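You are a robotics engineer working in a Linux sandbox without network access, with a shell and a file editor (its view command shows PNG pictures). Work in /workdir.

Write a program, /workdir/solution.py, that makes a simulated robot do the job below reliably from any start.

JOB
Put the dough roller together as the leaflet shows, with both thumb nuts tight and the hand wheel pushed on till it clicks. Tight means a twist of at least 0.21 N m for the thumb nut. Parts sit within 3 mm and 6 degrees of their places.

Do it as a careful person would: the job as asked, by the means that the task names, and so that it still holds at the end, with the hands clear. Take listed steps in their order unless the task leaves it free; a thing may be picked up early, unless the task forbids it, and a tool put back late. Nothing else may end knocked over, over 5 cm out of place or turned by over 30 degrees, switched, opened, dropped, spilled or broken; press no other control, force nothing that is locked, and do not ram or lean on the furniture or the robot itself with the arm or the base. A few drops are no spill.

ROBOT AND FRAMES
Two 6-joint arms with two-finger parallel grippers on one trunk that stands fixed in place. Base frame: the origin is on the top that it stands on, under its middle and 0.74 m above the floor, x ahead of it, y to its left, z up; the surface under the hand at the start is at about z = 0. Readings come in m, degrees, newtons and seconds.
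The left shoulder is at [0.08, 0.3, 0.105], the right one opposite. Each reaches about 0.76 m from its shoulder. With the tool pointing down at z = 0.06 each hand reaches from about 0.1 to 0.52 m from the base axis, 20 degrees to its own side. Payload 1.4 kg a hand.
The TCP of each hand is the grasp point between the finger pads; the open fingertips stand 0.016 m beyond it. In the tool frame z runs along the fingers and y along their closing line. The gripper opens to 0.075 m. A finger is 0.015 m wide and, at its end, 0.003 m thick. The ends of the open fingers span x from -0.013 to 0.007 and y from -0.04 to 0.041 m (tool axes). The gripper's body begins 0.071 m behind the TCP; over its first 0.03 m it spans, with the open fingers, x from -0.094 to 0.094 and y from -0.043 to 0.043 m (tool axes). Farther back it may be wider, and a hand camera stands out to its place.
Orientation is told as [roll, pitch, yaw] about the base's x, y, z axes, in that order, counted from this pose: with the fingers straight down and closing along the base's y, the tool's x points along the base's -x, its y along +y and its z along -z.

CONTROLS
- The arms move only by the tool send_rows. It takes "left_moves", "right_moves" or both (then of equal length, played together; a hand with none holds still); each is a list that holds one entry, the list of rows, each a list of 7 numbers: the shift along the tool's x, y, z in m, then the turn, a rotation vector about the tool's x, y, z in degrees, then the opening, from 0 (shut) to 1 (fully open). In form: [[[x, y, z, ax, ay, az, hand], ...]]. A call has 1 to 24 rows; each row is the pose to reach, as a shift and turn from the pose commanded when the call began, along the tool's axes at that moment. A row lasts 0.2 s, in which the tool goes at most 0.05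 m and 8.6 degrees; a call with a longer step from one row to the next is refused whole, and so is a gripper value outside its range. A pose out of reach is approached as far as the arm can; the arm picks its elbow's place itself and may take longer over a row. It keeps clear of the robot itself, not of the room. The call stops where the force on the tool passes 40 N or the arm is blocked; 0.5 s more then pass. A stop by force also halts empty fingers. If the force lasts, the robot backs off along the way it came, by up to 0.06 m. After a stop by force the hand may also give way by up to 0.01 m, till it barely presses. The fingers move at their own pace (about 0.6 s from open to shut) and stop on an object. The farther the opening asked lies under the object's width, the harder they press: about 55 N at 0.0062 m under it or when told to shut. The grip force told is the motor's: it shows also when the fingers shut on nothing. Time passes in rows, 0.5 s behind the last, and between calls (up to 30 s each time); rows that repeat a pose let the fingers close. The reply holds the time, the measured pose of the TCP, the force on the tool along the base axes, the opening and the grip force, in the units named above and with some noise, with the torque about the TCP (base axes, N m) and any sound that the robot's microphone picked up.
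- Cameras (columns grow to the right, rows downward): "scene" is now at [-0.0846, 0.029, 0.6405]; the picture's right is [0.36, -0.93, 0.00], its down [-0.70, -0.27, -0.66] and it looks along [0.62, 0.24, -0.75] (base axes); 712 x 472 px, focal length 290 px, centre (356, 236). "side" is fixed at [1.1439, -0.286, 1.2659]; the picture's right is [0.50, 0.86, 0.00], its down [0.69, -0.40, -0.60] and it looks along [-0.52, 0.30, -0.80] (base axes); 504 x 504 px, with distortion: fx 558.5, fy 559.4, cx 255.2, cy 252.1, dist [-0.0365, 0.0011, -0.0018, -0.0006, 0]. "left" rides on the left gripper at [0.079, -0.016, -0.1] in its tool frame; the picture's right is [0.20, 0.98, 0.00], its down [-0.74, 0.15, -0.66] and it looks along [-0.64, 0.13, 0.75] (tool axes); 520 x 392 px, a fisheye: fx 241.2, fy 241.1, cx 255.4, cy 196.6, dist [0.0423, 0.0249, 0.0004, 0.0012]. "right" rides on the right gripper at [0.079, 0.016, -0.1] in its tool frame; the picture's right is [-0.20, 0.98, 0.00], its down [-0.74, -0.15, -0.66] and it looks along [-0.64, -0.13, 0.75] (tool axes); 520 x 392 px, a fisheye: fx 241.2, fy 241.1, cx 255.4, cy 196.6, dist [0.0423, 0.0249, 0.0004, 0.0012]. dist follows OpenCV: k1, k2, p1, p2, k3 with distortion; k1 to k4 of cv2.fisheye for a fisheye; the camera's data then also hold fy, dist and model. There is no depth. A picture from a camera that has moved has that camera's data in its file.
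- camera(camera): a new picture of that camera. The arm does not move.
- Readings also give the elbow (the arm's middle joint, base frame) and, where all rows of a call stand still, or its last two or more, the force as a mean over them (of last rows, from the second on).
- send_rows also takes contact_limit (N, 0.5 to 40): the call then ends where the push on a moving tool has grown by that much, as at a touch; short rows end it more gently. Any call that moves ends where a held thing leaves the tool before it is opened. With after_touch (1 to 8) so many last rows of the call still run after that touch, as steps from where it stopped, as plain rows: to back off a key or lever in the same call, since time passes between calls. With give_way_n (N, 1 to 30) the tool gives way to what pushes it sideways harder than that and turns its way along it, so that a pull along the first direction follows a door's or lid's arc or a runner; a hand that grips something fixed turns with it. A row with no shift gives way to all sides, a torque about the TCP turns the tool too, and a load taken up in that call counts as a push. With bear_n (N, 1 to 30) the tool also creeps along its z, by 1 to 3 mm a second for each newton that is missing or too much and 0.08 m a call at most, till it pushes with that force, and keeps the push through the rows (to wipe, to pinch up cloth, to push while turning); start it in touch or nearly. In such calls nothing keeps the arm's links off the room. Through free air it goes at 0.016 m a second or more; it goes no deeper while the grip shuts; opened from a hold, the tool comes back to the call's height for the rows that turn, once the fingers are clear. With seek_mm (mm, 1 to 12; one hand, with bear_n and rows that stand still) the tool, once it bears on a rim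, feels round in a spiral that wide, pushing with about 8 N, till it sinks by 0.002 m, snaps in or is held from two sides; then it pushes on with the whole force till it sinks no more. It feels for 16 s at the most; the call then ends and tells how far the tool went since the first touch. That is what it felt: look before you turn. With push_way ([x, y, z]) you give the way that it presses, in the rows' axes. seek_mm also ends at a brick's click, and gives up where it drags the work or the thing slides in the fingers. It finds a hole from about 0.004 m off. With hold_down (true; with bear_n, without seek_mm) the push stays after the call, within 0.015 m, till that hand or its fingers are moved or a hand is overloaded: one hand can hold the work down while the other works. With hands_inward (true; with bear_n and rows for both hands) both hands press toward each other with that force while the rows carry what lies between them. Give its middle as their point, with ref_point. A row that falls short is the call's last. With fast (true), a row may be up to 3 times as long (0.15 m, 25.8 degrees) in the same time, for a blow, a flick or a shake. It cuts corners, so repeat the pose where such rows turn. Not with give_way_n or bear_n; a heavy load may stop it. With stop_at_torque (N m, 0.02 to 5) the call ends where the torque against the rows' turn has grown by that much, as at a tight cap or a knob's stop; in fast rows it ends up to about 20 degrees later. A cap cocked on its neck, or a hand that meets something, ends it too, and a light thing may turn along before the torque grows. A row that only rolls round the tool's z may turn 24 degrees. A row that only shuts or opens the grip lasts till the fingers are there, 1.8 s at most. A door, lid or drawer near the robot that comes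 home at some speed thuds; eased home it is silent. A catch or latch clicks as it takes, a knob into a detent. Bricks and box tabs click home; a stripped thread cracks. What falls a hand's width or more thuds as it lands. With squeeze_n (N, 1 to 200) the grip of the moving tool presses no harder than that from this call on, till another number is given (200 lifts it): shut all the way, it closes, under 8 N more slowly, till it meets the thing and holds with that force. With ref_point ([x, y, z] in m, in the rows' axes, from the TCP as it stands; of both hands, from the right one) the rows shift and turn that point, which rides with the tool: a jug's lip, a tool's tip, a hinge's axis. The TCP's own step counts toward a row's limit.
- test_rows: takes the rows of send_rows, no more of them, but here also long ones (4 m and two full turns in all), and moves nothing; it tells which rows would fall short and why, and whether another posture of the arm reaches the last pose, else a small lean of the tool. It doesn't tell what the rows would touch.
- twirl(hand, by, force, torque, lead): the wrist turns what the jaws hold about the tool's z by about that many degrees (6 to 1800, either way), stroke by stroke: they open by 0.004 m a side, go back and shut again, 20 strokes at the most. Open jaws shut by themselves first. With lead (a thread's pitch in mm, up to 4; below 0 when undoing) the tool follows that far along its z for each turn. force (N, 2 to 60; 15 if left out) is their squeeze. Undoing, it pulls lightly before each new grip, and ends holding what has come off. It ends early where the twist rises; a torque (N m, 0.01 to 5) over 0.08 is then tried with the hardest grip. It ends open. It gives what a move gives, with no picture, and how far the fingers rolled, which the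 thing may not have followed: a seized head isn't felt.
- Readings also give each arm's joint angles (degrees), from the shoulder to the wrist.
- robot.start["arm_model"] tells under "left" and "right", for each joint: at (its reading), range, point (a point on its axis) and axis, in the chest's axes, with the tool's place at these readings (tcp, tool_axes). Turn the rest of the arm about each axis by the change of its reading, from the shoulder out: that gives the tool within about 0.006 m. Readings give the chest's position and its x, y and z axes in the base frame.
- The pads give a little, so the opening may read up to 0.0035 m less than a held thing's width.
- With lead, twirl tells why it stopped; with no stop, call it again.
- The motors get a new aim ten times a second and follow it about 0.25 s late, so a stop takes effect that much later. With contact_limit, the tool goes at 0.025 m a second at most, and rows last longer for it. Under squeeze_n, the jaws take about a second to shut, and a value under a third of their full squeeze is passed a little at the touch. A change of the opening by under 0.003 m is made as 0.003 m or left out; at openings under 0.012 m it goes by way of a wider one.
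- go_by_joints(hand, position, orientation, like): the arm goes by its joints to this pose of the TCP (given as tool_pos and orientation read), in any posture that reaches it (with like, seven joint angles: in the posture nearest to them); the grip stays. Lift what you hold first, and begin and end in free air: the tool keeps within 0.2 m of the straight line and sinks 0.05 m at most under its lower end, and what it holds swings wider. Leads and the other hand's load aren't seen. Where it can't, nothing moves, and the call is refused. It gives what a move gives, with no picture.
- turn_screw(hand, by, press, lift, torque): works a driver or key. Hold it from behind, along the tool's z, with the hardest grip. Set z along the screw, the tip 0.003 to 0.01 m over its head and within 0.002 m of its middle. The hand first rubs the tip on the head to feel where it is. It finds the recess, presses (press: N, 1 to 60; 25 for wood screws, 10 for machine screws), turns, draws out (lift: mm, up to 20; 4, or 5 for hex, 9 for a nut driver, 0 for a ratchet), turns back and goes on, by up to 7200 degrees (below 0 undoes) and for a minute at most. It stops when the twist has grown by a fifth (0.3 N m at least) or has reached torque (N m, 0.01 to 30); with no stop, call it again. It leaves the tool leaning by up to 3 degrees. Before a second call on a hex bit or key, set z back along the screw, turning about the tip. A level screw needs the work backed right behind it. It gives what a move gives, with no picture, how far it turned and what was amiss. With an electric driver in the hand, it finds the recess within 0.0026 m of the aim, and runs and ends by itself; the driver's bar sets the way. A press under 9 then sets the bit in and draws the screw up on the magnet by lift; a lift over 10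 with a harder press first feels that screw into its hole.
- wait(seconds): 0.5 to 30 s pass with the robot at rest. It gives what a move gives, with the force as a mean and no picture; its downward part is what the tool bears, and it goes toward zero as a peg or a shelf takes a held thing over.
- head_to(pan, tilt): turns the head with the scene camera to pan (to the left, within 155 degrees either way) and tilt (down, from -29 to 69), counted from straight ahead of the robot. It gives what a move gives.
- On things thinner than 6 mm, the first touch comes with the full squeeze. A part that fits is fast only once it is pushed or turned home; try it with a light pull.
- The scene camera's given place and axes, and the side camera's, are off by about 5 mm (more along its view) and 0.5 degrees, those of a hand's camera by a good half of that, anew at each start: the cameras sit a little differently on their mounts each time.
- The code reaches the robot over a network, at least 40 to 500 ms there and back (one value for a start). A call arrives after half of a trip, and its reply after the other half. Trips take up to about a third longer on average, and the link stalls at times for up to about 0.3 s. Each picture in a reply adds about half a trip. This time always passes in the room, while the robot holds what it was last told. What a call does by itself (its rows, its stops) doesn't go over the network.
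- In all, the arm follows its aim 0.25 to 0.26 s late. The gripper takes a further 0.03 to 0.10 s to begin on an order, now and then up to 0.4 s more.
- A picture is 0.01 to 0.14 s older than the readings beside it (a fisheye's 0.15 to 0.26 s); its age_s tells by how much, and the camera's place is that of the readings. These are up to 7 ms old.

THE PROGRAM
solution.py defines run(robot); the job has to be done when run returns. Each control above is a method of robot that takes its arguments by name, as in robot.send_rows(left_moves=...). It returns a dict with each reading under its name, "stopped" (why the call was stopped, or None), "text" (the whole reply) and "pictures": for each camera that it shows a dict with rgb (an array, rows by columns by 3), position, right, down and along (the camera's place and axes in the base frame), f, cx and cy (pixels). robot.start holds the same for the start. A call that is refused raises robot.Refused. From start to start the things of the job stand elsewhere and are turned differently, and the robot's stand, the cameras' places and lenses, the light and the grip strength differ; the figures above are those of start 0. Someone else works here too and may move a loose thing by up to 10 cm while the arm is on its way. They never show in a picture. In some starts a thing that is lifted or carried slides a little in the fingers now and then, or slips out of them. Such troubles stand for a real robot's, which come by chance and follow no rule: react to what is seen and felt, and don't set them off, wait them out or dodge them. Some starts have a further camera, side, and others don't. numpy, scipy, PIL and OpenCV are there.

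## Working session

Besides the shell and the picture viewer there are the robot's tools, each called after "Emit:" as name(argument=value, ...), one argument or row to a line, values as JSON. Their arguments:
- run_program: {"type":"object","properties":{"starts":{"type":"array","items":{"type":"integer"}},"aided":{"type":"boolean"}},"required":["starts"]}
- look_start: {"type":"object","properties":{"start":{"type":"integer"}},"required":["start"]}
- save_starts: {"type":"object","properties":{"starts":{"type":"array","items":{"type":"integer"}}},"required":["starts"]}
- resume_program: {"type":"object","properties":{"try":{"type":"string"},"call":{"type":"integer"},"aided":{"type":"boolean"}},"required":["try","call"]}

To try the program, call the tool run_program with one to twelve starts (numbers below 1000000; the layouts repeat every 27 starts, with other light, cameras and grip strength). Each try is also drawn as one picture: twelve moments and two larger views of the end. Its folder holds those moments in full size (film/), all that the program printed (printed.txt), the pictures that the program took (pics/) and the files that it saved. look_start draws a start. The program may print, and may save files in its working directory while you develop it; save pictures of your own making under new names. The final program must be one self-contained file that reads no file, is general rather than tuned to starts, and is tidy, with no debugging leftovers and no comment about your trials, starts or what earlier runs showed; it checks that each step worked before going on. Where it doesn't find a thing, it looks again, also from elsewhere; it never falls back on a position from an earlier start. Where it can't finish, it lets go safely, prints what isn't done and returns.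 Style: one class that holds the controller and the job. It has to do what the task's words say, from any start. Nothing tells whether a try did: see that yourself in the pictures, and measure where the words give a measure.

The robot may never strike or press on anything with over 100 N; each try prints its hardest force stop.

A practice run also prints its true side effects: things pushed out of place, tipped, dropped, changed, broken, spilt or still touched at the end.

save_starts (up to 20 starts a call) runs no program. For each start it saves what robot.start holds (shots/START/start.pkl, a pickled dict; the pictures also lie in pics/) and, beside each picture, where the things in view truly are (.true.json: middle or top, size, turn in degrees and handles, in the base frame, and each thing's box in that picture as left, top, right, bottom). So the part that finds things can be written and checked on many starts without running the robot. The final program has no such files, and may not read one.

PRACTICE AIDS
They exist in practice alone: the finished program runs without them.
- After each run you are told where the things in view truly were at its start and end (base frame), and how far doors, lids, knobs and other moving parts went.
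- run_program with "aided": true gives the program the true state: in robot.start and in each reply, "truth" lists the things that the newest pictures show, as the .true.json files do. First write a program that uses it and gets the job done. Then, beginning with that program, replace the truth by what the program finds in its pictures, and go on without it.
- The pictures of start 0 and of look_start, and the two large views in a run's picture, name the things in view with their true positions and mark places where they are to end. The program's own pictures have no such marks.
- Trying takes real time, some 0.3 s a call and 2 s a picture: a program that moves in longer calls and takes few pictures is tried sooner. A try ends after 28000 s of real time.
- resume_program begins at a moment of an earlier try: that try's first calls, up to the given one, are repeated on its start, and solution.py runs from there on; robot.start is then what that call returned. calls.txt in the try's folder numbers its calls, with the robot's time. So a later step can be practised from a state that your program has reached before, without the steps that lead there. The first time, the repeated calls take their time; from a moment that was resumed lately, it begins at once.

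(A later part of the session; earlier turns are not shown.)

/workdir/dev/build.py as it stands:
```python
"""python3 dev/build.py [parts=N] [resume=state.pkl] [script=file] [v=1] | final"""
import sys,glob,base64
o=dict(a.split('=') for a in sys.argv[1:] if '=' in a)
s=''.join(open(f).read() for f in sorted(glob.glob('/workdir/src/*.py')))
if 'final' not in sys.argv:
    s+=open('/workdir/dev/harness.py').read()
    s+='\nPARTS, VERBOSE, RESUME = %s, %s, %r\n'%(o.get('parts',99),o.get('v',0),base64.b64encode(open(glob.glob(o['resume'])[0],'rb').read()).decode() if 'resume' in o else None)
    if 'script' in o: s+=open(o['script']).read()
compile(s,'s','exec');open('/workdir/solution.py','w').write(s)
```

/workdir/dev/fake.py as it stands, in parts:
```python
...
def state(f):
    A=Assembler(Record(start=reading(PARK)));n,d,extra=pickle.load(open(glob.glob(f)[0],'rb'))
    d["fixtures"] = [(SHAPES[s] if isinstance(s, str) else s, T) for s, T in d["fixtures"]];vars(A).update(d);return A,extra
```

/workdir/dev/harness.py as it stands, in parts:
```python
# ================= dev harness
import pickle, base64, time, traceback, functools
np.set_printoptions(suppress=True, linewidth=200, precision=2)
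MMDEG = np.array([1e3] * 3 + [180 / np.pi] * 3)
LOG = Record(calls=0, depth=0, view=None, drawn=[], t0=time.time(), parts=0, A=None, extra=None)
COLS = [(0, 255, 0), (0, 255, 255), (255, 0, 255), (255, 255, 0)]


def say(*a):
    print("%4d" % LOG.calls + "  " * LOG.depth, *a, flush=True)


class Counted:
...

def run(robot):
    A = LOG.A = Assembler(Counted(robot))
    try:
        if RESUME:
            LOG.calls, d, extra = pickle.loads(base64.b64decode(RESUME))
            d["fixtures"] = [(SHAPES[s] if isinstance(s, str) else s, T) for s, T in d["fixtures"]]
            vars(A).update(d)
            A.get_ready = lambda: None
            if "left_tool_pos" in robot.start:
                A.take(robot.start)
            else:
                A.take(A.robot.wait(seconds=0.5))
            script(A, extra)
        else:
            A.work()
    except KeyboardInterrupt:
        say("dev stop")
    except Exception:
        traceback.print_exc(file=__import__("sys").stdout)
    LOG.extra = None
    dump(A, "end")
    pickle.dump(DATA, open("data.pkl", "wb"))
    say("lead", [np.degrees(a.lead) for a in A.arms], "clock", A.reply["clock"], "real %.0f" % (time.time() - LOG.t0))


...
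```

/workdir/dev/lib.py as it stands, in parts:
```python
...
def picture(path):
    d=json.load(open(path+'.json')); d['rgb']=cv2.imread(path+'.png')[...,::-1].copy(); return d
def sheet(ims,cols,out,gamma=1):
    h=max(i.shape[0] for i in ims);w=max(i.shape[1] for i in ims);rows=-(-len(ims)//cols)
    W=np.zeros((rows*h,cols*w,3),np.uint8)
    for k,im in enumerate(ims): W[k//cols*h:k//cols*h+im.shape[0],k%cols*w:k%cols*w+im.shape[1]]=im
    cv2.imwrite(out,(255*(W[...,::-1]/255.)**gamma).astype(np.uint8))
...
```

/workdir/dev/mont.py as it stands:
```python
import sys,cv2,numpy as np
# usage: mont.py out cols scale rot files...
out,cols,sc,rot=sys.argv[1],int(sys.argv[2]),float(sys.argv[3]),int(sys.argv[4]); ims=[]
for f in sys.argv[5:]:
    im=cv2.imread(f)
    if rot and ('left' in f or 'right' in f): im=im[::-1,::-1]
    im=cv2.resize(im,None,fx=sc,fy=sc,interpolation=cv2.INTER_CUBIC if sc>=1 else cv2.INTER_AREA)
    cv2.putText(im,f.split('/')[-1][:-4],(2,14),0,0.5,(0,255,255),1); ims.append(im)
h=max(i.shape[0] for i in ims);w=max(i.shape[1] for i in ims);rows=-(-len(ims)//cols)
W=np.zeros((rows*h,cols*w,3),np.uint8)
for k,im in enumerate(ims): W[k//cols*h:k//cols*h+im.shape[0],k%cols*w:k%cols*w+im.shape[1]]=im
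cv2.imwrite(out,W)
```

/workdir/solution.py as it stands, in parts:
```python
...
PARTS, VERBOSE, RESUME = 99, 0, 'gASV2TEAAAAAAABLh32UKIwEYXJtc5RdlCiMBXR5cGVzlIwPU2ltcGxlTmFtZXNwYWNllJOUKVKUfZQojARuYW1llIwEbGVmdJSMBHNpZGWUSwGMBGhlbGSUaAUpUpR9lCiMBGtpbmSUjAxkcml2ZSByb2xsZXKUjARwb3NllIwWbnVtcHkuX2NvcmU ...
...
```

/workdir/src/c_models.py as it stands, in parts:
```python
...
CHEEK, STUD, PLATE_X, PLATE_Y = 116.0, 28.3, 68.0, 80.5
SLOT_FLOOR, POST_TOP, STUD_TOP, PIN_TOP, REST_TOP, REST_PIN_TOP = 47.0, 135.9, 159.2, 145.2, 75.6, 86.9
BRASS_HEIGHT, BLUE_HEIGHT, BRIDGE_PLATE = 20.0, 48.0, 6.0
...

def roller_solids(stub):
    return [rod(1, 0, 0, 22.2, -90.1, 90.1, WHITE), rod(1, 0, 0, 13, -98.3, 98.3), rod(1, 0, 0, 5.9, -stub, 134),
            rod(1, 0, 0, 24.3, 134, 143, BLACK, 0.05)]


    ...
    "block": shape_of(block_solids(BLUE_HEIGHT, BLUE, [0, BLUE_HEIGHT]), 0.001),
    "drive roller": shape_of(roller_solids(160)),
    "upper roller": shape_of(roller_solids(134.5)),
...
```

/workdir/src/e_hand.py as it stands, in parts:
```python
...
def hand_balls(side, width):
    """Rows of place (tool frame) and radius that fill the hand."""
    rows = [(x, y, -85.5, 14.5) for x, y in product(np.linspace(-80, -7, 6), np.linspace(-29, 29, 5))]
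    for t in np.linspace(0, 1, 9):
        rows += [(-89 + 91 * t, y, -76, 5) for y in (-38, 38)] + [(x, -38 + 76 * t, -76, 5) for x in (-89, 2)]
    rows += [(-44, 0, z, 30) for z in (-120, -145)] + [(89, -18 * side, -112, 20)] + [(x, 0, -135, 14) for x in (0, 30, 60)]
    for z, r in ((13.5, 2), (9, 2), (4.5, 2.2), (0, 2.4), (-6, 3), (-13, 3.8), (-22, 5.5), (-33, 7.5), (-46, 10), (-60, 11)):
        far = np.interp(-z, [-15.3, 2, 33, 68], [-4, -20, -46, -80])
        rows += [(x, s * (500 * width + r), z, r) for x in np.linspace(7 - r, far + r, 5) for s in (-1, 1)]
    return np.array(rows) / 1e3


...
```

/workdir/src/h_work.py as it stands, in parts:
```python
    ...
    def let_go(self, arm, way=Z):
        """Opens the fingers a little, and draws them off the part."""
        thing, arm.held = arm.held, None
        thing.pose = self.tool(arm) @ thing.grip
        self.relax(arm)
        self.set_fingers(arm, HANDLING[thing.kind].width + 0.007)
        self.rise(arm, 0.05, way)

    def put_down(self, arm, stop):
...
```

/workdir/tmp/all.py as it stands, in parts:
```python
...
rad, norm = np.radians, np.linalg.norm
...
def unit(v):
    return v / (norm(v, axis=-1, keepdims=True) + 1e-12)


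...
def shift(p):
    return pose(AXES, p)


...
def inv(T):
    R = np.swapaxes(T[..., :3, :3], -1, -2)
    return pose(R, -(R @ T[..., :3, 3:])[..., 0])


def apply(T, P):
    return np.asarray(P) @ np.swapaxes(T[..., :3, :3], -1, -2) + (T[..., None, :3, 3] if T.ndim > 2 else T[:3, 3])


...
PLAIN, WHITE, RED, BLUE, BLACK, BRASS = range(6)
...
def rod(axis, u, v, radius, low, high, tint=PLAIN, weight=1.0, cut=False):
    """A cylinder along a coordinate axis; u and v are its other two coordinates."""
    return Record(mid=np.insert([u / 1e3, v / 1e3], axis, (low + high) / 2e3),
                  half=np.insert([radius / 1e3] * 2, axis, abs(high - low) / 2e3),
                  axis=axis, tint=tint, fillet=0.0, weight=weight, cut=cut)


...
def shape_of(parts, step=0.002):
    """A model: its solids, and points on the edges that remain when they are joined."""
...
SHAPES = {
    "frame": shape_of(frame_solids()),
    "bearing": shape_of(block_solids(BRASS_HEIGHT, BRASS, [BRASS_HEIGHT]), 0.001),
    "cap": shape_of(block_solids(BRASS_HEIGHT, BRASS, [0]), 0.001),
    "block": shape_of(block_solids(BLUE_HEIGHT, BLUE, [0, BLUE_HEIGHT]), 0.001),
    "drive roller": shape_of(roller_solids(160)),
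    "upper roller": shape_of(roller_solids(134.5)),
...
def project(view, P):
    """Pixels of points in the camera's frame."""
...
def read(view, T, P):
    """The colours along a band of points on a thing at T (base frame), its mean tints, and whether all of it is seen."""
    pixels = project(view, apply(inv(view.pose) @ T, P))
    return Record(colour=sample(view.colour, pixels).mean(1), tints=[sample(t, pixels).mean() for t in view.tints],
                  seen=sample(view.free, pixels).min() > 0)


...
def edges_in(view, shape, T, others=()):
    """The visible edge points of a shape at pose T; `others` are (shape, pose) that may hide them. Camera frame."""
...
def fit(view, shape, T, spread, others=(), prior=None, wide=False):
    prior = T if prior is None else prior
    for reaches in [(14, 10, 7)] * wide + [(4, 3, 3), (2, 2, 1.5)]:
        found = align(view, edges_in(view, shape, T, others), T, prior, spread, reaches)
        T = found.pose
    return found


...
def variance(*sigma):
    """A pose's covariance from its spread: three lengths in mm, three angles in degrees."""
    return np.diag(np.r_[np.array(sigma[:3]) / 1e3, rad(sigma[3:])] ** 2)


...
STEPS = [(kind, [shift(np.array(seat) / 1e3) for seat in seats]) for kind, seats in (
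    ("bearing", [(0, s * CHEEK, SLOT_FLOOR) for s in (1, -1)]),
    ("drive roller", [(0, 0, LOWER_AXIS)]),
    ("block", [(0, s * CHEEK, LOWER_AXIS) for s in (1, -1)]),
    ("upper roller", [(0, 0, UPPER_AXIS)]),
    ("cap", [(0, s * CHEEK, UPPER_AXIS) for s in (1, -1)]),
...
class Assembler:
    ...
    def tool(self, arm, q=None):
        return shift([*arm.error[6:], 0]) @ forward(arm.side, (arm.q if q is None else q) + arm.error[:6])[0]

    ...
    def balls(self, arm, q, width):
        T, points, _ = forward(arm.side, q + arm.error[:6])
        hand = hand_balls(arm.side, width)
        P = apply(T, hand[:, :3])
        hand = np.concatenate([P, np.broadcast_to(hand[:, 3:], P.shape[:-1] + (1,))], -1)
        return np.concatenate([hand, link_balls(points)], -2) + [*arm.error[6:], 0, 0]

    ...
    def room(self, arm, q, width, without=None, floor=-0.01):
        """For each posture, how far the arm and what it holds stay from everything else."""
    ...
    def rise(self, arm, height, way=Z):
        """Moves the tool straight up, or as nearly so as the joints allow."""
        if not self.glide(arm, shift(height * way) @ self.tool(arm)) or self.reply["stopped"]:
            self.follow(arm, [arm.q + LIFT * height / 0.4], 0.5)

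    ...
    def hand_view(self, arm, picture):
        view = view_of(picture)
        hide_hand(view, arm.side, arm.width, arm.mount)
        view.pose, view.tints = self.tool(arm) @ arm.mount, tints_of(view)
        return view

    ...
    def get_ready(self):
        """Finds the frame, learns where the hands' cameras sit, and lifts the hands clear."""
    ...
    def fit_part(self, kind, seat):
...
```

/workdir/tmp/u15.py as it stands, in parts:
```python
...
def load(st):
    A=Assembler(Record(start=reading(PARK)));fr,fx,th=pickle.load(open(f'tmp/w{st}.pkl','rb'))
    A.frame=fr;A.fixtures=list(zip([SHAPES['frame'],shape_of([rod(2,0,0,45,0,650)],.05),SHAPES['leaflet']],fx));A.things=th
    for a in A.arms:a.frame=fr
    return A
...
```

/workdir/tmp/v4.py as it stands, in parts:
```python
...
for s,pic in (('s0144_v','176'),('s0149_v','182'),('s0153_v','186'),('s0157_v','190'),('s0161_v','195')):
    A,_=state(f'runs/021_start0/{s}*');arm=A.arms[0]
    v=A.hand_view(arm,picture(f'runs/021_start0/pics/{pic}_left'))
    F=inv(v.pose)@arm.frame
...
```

```bash
cd /workdir && cat > tmp/v3.py <<'E'
exec(open('/workdir/dev/fake.py').read())
A,extra=state('runs/019_start0/s0135*')
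left,arm=A.arms
lb=A.balls(left,left.q,left.width)
rng=np.random.default_rng(0)
q=rng.uniform(rad([30,-20,20,-85,-85,-118]),rad([90,90,170,85,85,118]),(400000,6))
C=A.tool(arm,q)@arm.mount
tg=apply(A.frame,[-.05,.06,.1])
P=apply(inv(C),tg[None])[:,0]
ok=(norm(P,axis=1)<.27)&(np.abs(P[:,0]/P[:,2])<.5)&(P[:,2]>0)&(P[:,1]/P[:,2]<0.1)&(P[:,1]/P[:,2]>-.5)
q=q[ok];C=C[ok];print(len(q))
r=A.room(arm,q,.075,floor=.02);q=q[r>.028];C=C[r>.028]
for qq,c in zip(q,C):
    b=A.balls(arm,qq,.075)
    d=(norm(b[:,None,:3]-lb[None,:,:3],axis=-1)-b[:,None,3]-lb[:,3]).min()
    if d>.04: print(np.degrees(qq).round(),((inv(A.frame)@c)[:3,3]*1e3).round(),round(d,3))
E
python3 tmp/v3.py | head -50
```

```text
2830
[ 64.  33. 124. -74.   8.  76.] [-266.  -98.  120.] 0.043
[ 72.  28. 122. -65.  -9.  57.] [-287.  -60.  116.] 0.04
```

```bash
cd /workdir && python3 dev/mont.py tmp/m.jpg 3 1 1 runs/011_start0/pics/0{11_left,13_right,23_left,25_right,30_left,33_right,42_left,45_right,51_right}.png
```

```text
(no output)
```

View /workdir/tmp/m.jpg

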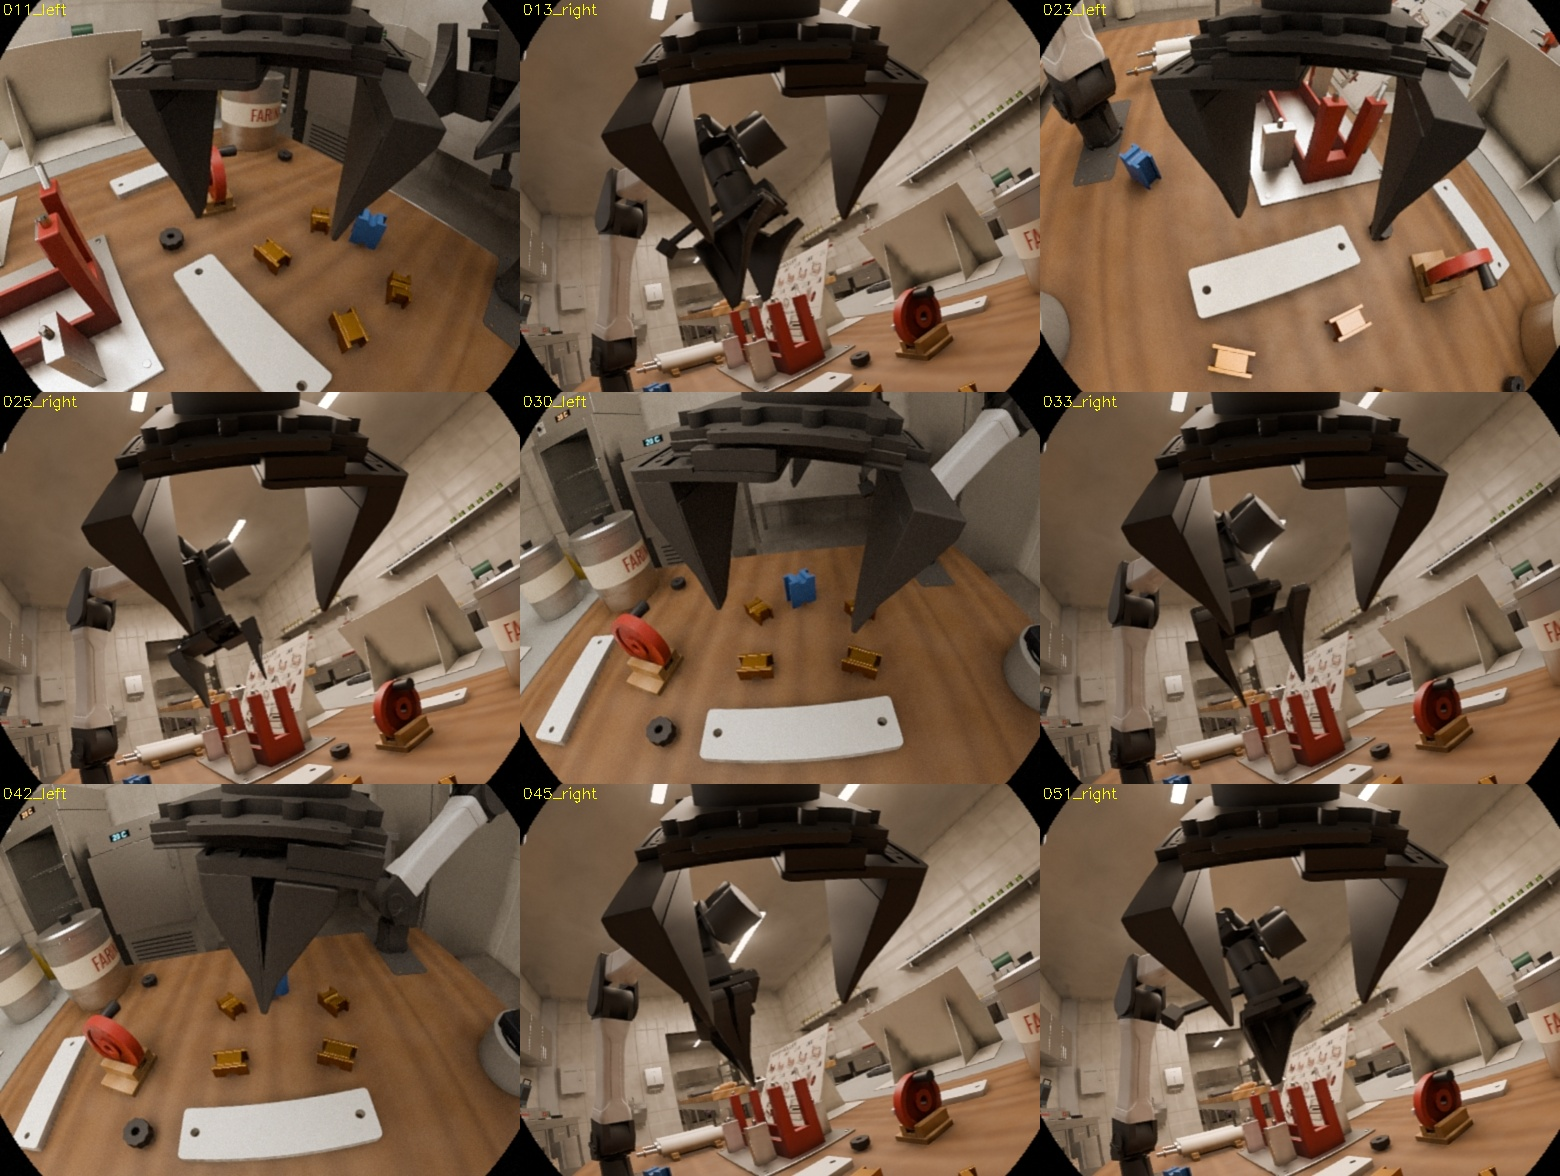

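```bash
cd /workdir && cat > tmp/v5.py <<'E'
exec(open('/workdir/dev/fake.py').read())
ims=[]
for n,c in (('013',(215,245)),('025',(215,262)),('033',(210,255)),('045',(210,245)),('051',(215,235)),('039',(210,245))):
    im=cv2.imread(f'runs/011_start0/pics/{n}_right.png')[::-1,::-1,::-1].copy()
    im=cv2.getRectSubPix(im,(150,140),c);ims.append(cv2.resize(im,None,fx=3.6,fy=3.6,interpolation=cv2.INTER_CUBIC))
sheet(ims,3,'tmp/m.jpg',.5)
E
python3 tmp/v5.py
```

```text
(no output)
```

View /workdir/tmp/m.jpg

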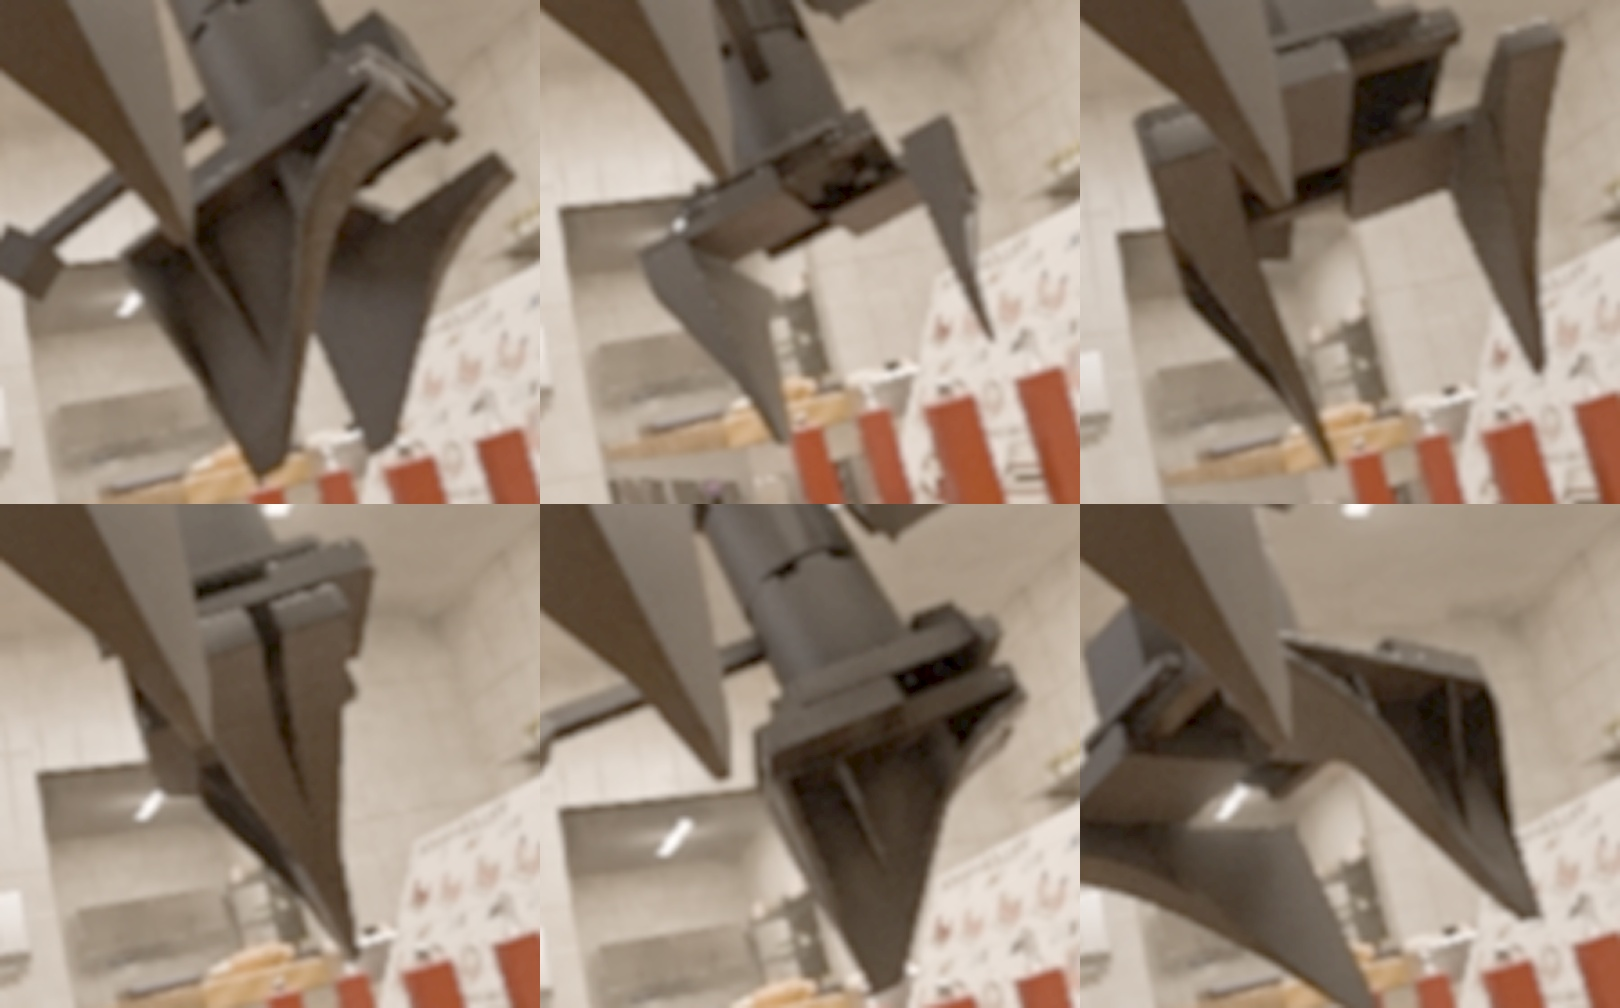

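```bash
cd /workdir && cat > tmp/v6.py <<'E'
exec(open('/workdir/dev/fake.py').read())
np.set_printoptions(precision=2)
sh=shape_of([rod(1, 0, 0, 22.2, -90.1, 90.1, WHITE), rod(1, 0, 0, 13, -98.3, 98.3), rod(1, 0, 0, 5.9, -160, 134),rod(1,0,0,8.5,-138,-134,BRASS),
            rod(1, 0, 0, 27, 134, 143, BLACK, 0.05)],.001)
ims=[]
for s,pic,ys in (('s0144_v','176',(.138,)),('s0149_v','182',(-.14,)),('s0153_v','186',(.138,.1)),('s0157_v','190',(-.14,-.1))):
    A,_=state(f'runs/021_start0/{s}*');arm=A.arms[0]
    v=A.hand_view(arm,picture(f'runs/021_start0/pics/{pic}_left'))
    F=inv(v.pose)@arm.frame
    T=F@shift([.004,0,.071])
    for k in range(2):
        F=fit(v,SHAPES['frame'],F,variance(3,3,3,1,1,1),[(sh,T)]).pose
        f=fit(v,SHAPES['drive roller'],T,variance(5,5,5,2,.01,3),[(SHAPES['frame'],F)],wide=True);T=f.pose
    for y in ys:
        u=project(v,apply(T,[0,y,0]));sc=6;o=np.round(u).astype(int)-42
        im=cv2.resize(v.rgb[o[1]:o[1]+84,o[0]:o[0]+84],None,fx=sc,fy=sc,interpolation=cv2.INTER_CUBIC);im=(255*(im/255.)**.6).astype(np.uint8)
        for p in (project(v,apply(T,edges_in(v,sh,T)[0]))-o+.5)*sc-.5: cv2.circle(im,(int(round(p[0])),int(round(p[1]))),1,(0,255,0),-1)
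        ims.append(im[::-1,::-1])
sheet(ims,3,'tmp/m.jpg')
E
python3 tmp/v6.py
```

```text
(no output)
```

View /workdir/tmp/m.jpg

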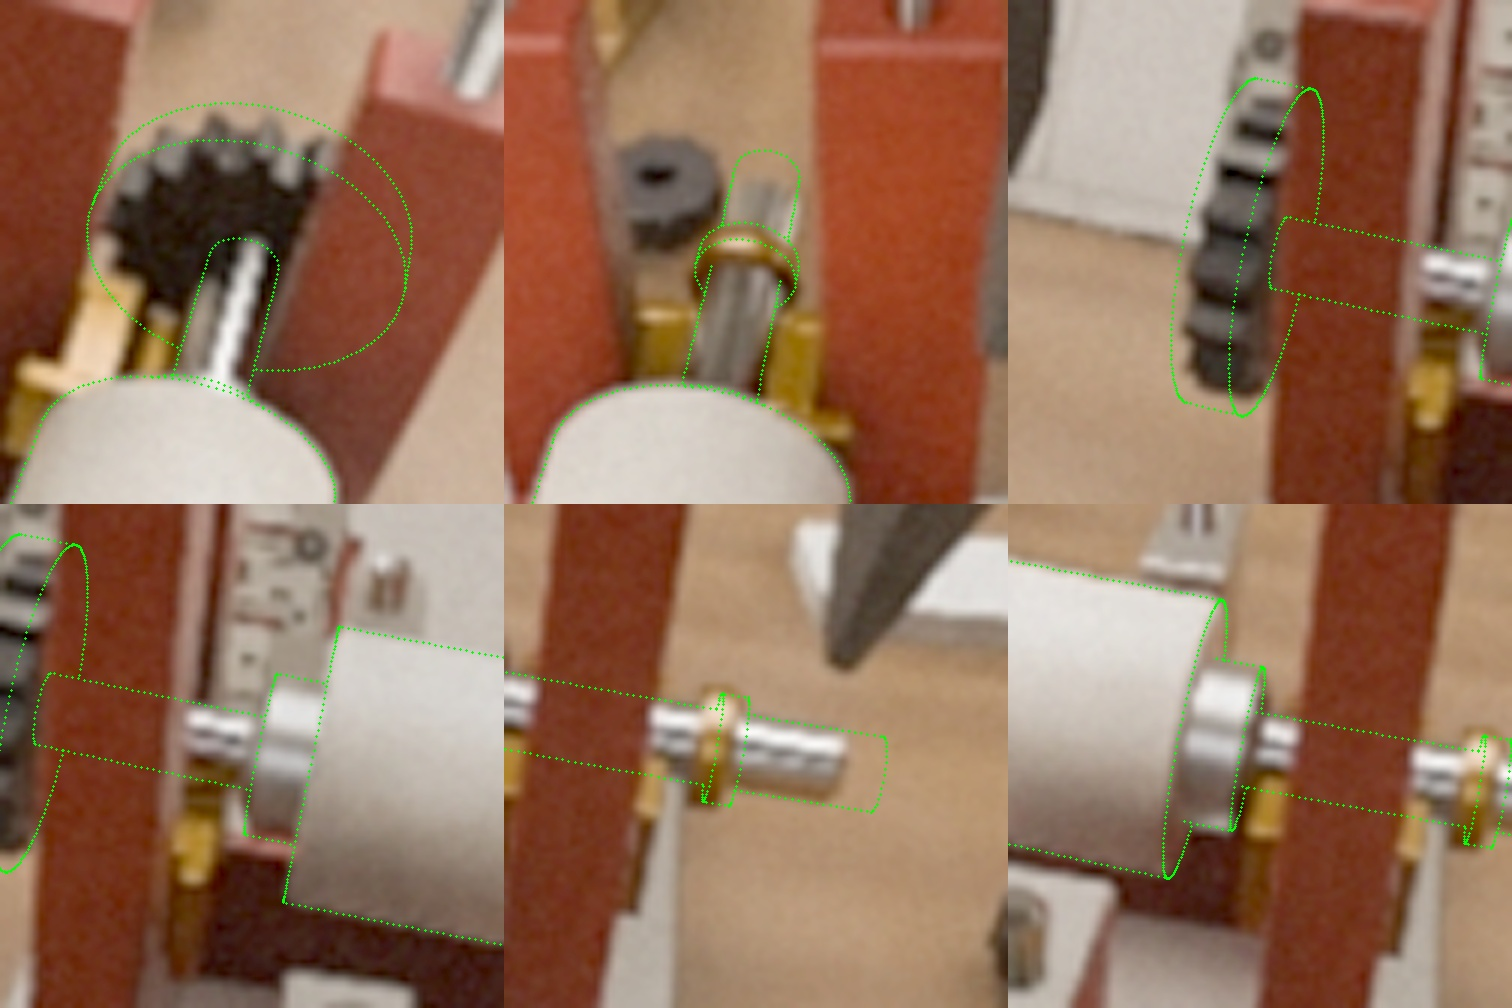

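```bash
cd /workdir && python3 - <<'E'
import re
def sub(f,a,b):
    s=open(f).read(); assert a in s,(f,a); open(f,'w').write(s.replace(a,b))
sub('src/c_models.py','= 47.0, 135.9,','= 47.7, 135.9,')
sub('src/c_models.py','''def roller_solids(stub):
    return [rod(1, 0, 0, 22.2, -90.1, 90.1, WHITE), rod(1, 0, 0, 13, -98.3, 98.3), rod(1, 0, 0, 5.9, -stub, 134),
            rod(1, 0, 0, 24.3, 134, 143, BLACK, 0.05)]''','''def roller_solids(stub):
    return [rod(1, 0, 0, 22.2, -90.1, 90.1, WHITE), rod(1, 0, 0, 13, -98.3, 98.3), rod(1, 0, 0, 5.9, -stub, 133.5),
            rod(1, 0, 0, 25.5, 133.5, 141.7, BLACK, 0.05)]''')
sub('src/c_models.py','shape_of(roller_solids(160))','shape_of(roller_solids(154.5) + [rod(1, 0, 0, 8.5, -136.5, -132.5)])')
sub('src/e_hand.py','''        far = np.interp(-z, [-15.3, 2, 33, 68], [-4, -20, -46, -80])
        rows += [(x, s * (500 * width + r), z, r) for x in np.linspace(7 - r, far + r, 5) for s in (-1, 1)]''','''        far = np.interp(-z, [-15.3, 2, 33, 58], [-6, -23, -58, -94])
        rows += [(x, s * (500 * width + r), z, r) for x in np.linspace(7 - r, far + r, 6) for s in (-1, 1)]''')
sub('src/e_hand.py','(-33, 7.5), (-46, 10), (-60, 11))','(-33, 8), (-46, 11), (-60, 12))')
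sub('src/h_work.py','''        self.rise(arm, 0.05, way)
''','''        closing = self.tool(arm)[:3, 1]
        self.rise(arm, 0.05, unit(way - closing * (way @ closing)))
''')
E
cat tmp/u15.py; python3 tmp/u15.py 0 1 2 5 19
```

```text
exec(open('dev/fake.py').read())
def load(st):
    A=Assembler(Record(start=reading(PARK)));fr,fx,th=pickle.load(open(f'tmp/w{st}.pkl','rb'))
    A.frame=fr;A.fixtures=list(zip([SHAPES['frame'],shape_of([rod(2,0,0,45,0,650)],.05),SHAPES['leaflet']],fx));A.things=th
    for a in A.arms:a.frame=fr
    return A
def desc(kind,g):
    z=g[:3,2];return 'lean %d'%np.degrees(np.arccos(-z[2]))
if __name__=='__main__':
  for st in map(int,sys.argv[1:]):
    A=load(st);t0=time.time();out=[]
    for kind,seats in STEPS:
        for seat in seats:
            txt=kind[:5]+':'
            for k in range(4):
                things=[t for t in A.things if t.kind==kind]
                gives=[A.giving(a,things[0] if things else Record(kind=kind),seat) for a in A.arms]
                if not things: txt+='?give%.1f'%max(g.max() for _,g in gives);A.fitted.append(Record(kind=kind,pose=A.frame@seat));break
                p=max((A.plan(t,gives) for t in things),key=lambda p:p.merit)
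                txt+=p.arm.name[0].upper()+'%.1f'%p.merit
                if not np.isfinite(p.merit): txt+='(give%.1f take%.1f)'%(max(g.max() for _,g in gives),max(A.taking(a,p.thing,p.thing.pose).max() for a in A.arms))
                if p.stop is not None: p.thing.pose=p.stop;txt+='>';continue
                if np.isfinite(p.merit) and HANDLING[kind].fall: txt+='f%d'%(1e3*A.release(p.arm,p.thing,p.seat[None],p.grasp[None])[0][0])
                A.forget(p.thing);p.thing.pose=A.frame@seat;A.fitted.append(p.thing);break
            out.append(txt)
    print(st,'%.0fs'%(time.time()-t0),' '.join(out),flush=True)
0 2s beari:L-0.6f15 beari:L-0.8f18 drive:?give-0.2 block:L-0.5f9 block:R-1.4f0 upper:?give-0.1 cap:L-2.7f15 cap:L-0.5f15 bridg:L-2.1f3 nut:L-0.2 nut:R-0.9 plate:L-1.9f3 plate:L-inf(give-1.4 take-inf) wheel:R-1.5
1 2s beari:L-0.7f15 beari:R-0.9f15 drive:L-0.2 block:L-0.5f9 block:R-1.8f0 upper:L-0.1 cap:R-4.2>L-2.7f15 cap:L-0.7f15 bridg:L-1.9f3 nut:L-0.2 nut:L-0.3 plate:L-2.6f3 plate:L-inf(give-1.4 take-inf) wheel:R-1.5
2 2s beari:L-0.6f15 beari:L-0.6f15 drive:?give-0.2 block:L-0.4f9 block:R-0.7f0 upper:?give-0.0 cap:L-2.4f15 cap:R-1.0f15 bridg:?give-1.1 nut:L-0.2 nut:L-0.4 plate:R-3.2>L-1.4f3 plate:R-3.6>L-1.4f3 wheel:R-1.5
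5 2s beari:L-0.6f15 beari:R-1.1f6 drive:?give-0.2 block:L-0.8f9 block:R-0.7f0 upper:?give-0.0 cap:L-2.4f15 cap:L-0.4f15 bridg:?give-1.1 nut:L-0.2 nut:L-0.2 plate:L-1.4f3 plate:L-2.5f3 wheel:R-1.5
19 2s beari:L-0.7f18 beari:L-2.1f6 drive:L-1.9 block:R-2.0>L-0.5f9 block:L-inf(give-0.2 take-inf) upper:L-0.9 cap:L-inf(give-inf take0.0) cap:?give-0.4 bridg:L-inf(give-1.1 take-inf) nut:L-0.3 nut:R-1.2 plate:L-inf(give-inf take-0.0) plate:L-1.4f3 wheel:L-inf(give-1.5 take0.0)
```

```bash
cd /workdir && python3 - <<'E'
def sub(f,a,b):
    s=open(f).read(); assert a in s,(f,a); open(f,'w').write(s.replace(a,b))
sub('dev/build.py',"    if 'script' in o:","""    import pickle
    only={}
    for item in o.get('only','').split(';'):
        if item:
            st,kinds=item.split(':');d=pickle.load(open(f'/workdir/shots/{st}/start.pkl','rb'))
            only[tuple(round(v,3) for v in d['left_tool_pos']+d['right_tool_pos'])]=kinds.split(',')
    s+='ONLY = %r\\n'%only
    if 'script' in o:""")
sub('dev/harness.py','''def run(robot):
    A = LOG.A = Assembler(Counted(robot))
''','''def dev_work(self):
    self.get_ready()
    for kind, seats in STEPS:
        if self.only is None or kind.split()[0] in self.only:
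            for seat in seats[sum(t.kind == kind for t in self.fitted):]:
                self.fit_part(kind, seat)


def run(robot):
    A = LOG.A = Assembler(Counted(robot))
    A.only = None
    if ONLY and "left_tool_pos" in robot.start:
        here = np.r_[robot.start["left_tool_pos"], robot.start["right_tool_pos"]]
        key = min(ONLY, key=lambda k: norm(here - k))
        A.only = ONLY[key] if norm(here - key) < 0.002 or RESUME else None
        say("only", A.only)
    Assembler.work = dev_work
''')
E
grep -n "Assembler.work\|def script" dev/harness.py; cat > tmp/v7.py <<'E'
import pickle
for s in range(8):
    d=pickle.load(open(f'/workdir/shots/{s}/start.pkl','rb'));print(s,d['left_tool_pos'],d['right_tool_pos'],list(d['pictures']))
print(d.keys())
E
python3 tmp/v7.py; python3 tmp/u15.py 3 4 6 7 8 9 10
```

```text
160:    Assembler.work = dev_work
184:def script(A, extra):
0 [0.3962, 0.2917, 0.1186] [0.399, -0.2936, 0.1215] ['scene', 'right', 'left', 'side']
1 [0.399, 0.2924, 0.1153] [0.4008, -0.2931, 0.1219] ['scene', 'right', 'left']
2 [0.3997, 0.2917, 0.1154] [0.3986, -0.2928, 0.1217] ['scene', 'right', 'left']
3 [0.4167, 0.286, 0.178] [0.3988, -0.2931, 0.1224] ['scene', 'right', 'left', 'side']
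4 [0.4001, 0.2917, 0.116] [0.3997, -0.2935, 0.1225] ['scene', 'right', 'left', 'side']
5 [0.4003, 0.2927, 0.1232] [0.3991, -0.2925, 0.1168] ['scene', 'right', 'left', 'side']
6 [0.4376, 0.2879, 0.1365] [0.3993, -0.293, 0.1218] ['scene', 'right', 'left']
7 [0.3979, 0.2929, 0.1149] [0.4008, -0.2923, 0.1221] ['scene', 'right', 'left', 'side']
dict_keys(['stopped', 'text', 'clock', 'left_tool_pos', 'left_orientation', 'left_ft_force', 'left_torque', 'left_width', 'left_grip_force', 'left_joint angles', 'left_elbow', 'right_tool_pos', 'right_orientation', 'right_ft_force', 'right_torque', 'right_width', 'right_grip_force', 'right_joint angles', 'right_elbow', 'chest position', 'chest axes', 'head pan, tilt', 'pictures', 'arm_model'])
3 2s beari:L-0.6f15 beari:R-0.9f15 drive:L-0.2 block:L-0.4f9 block:L-0.9f0 upper:L-0.1 cap:L-2.7f15 cap:L-0.5f15 bridg:L-1.7f3 nut:L-0.2 nut:L-0.2 plate:L-2.1f3 plate:R-3.0>L-1.4f3 wheel:R-1.5
4 2s beari:L-0.6f15 beari:L-0.8f18 drive:L-0.2 block:L-0.4f9 block:R-0.6f0 upper:L-0.1 cap:L-2.9f15 cap:R-0.7f15 bridg:L-0.7f3 nut:L-0.3 nut:R-0.5 plate:L-2.0f3 plate:L-inf(give-1.4 take-inf) wheel:R-1.5
6 2s beari:L-0.6f15 beari:R-1.7f12 drive:L-0.2 block:L-0.8f9 block:R-0.5f0 upper:L-0.1 cap:L-inf(give-inf take0.0) cap:R-0.6f15 bridg:L-2.0f3 nut:L-0.5 nut:R-0.4 plate:L-inf(give-inf take0.0) plate:R-3.0>L-1.4f3 wheel:?give-1.5
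7 2s beari:L-0.7f18 beari:L-0.8f18 drive:L-0.2 block:L-0.6f9 block:R-0.5f0 upper:L-0.1 cap:L-inf(give-inf take0.0) cap:R-0.6f15 bridg:L-2.3f3 nut:L-0.2 nut:R-0.3 plate:L-inf(give-inf take-0.1) plate:L-inf(give-1.4 take-inf) wheel:R-1.5
8 2s beari:L-0.7f18 beari:L-0.8f18 drive:L-0.2 block:L-0.5f9 block:R-2.0>L-0.5f0 upper:L-0.2 cap:L-inf(give-inf take0.0) cap:R-0.6f15 bridg:L-1.5f6 nut:L-0.2 nut:R-0.4 plate:L-inf(give-inf take0.0) plate:R-3.2>L-1.4f3 wheel:R-1.5
9 4s beari:L-0.6f15 beari:L-inf(give-0.7 take-inf) drive:L-0.2 block:R-2.0>L-0.4f9 block:R-0.5f0 upper:?give-0.0 cap:R-4.0>L-2.5f15 cap:R-0.7f15 bridg:L-1.3f3 nut:R-1.7>L-0.2 nut:R-0.4 plate:R-3.7>L-2.0f3 plate:R-3.7>L-1.4f3 wheel:R-1.5
10 3s beari:L-0.6f15 beari:L-inf(give-0.7 take-inf) drive:L-0.4 block:L-0.5f9 block:R-0.5f0 upper:L-0.1 cap:R-4.3>L-2.8f15 cap:R-0.7f15 bridg:L-1.4f3 nut:L-0.9 nut:?give-0.3 plate:L-inf(give-inf take0.0) plate:R-3.0>L-1.4f3 wheel:R-1.5
```

```bash
cd /workdir && python3 - <<'E'
import pickle
d=pickle.load(open('/workdir/shots/0/start.pkl','rb'));print(d['text'][:1500])
E
grep -rh "STOPPED\|SOUND" runs/*/printed.txt | cut -c1-300 | sort | uniq -c | sort -rn | head; grep -rhi "sound\|click\|thud" runs/*/printed.txt | cut -c1-200| head
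```

```text
clock: 0.0
left_tool_pos: [0.3962, 0.2917, 0.1186]
left_orientation: [-1.2, 0.6, 0.2]
left_ft_force: [-0.5, 0.0, -0.4]
left_torque: [-0.02, 0.01, 0.01]
left_width: 0.075
left_grip_force: 0.1
left_joint angles: [0.7, 24.8, 0.0, 75.9, 79.9, 88.7, 0.9]
left_elbow: [0.191, 0.2981, 0.345]
right_tool_pos: [0.399, -0.2936, 0.1215]
right_orientation: [0.9, 0.7, -0.5]
right_ft_force: [0.6, 0.6, -0.7]
right_torque: [-0.01, -0.01, 0.01]
right_width: 0.075
right_grip_force: 0.0
right_joint angles: [0.5, 25.6, 0.0, 74.0, 81.0, 89.1, 1.0]
right_elbow: [0.1939, -0.2989, 0.3431]
chest position: [0.0001, -0.0, 0.1051]
chest axes: [[1.0, 0.0, 0.0], [0.0, 1.0, 0.0], [0.0, 0.0, 1.0]]
head pan, tilt: [21.0, 48.5]
      1  150         STOPPED send_rows stopped in row 8 (left hand): the force on the tool passed its limit at 56 N (the readings are from after the stop); the commanded pose is now the measured one
      1  142         STOPPED send_rows stopped in row 6 (left hand): the force on the tool passed its limit at 40 N (the readings are from after the stop); the commanded pose is now the measured one
      1  133         STOPPED send_rows stopped in row 9 (left hand): the force on the tool passed its limit at 49 N (the readings are from after the stop); the commanded pose is now the measured one
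```

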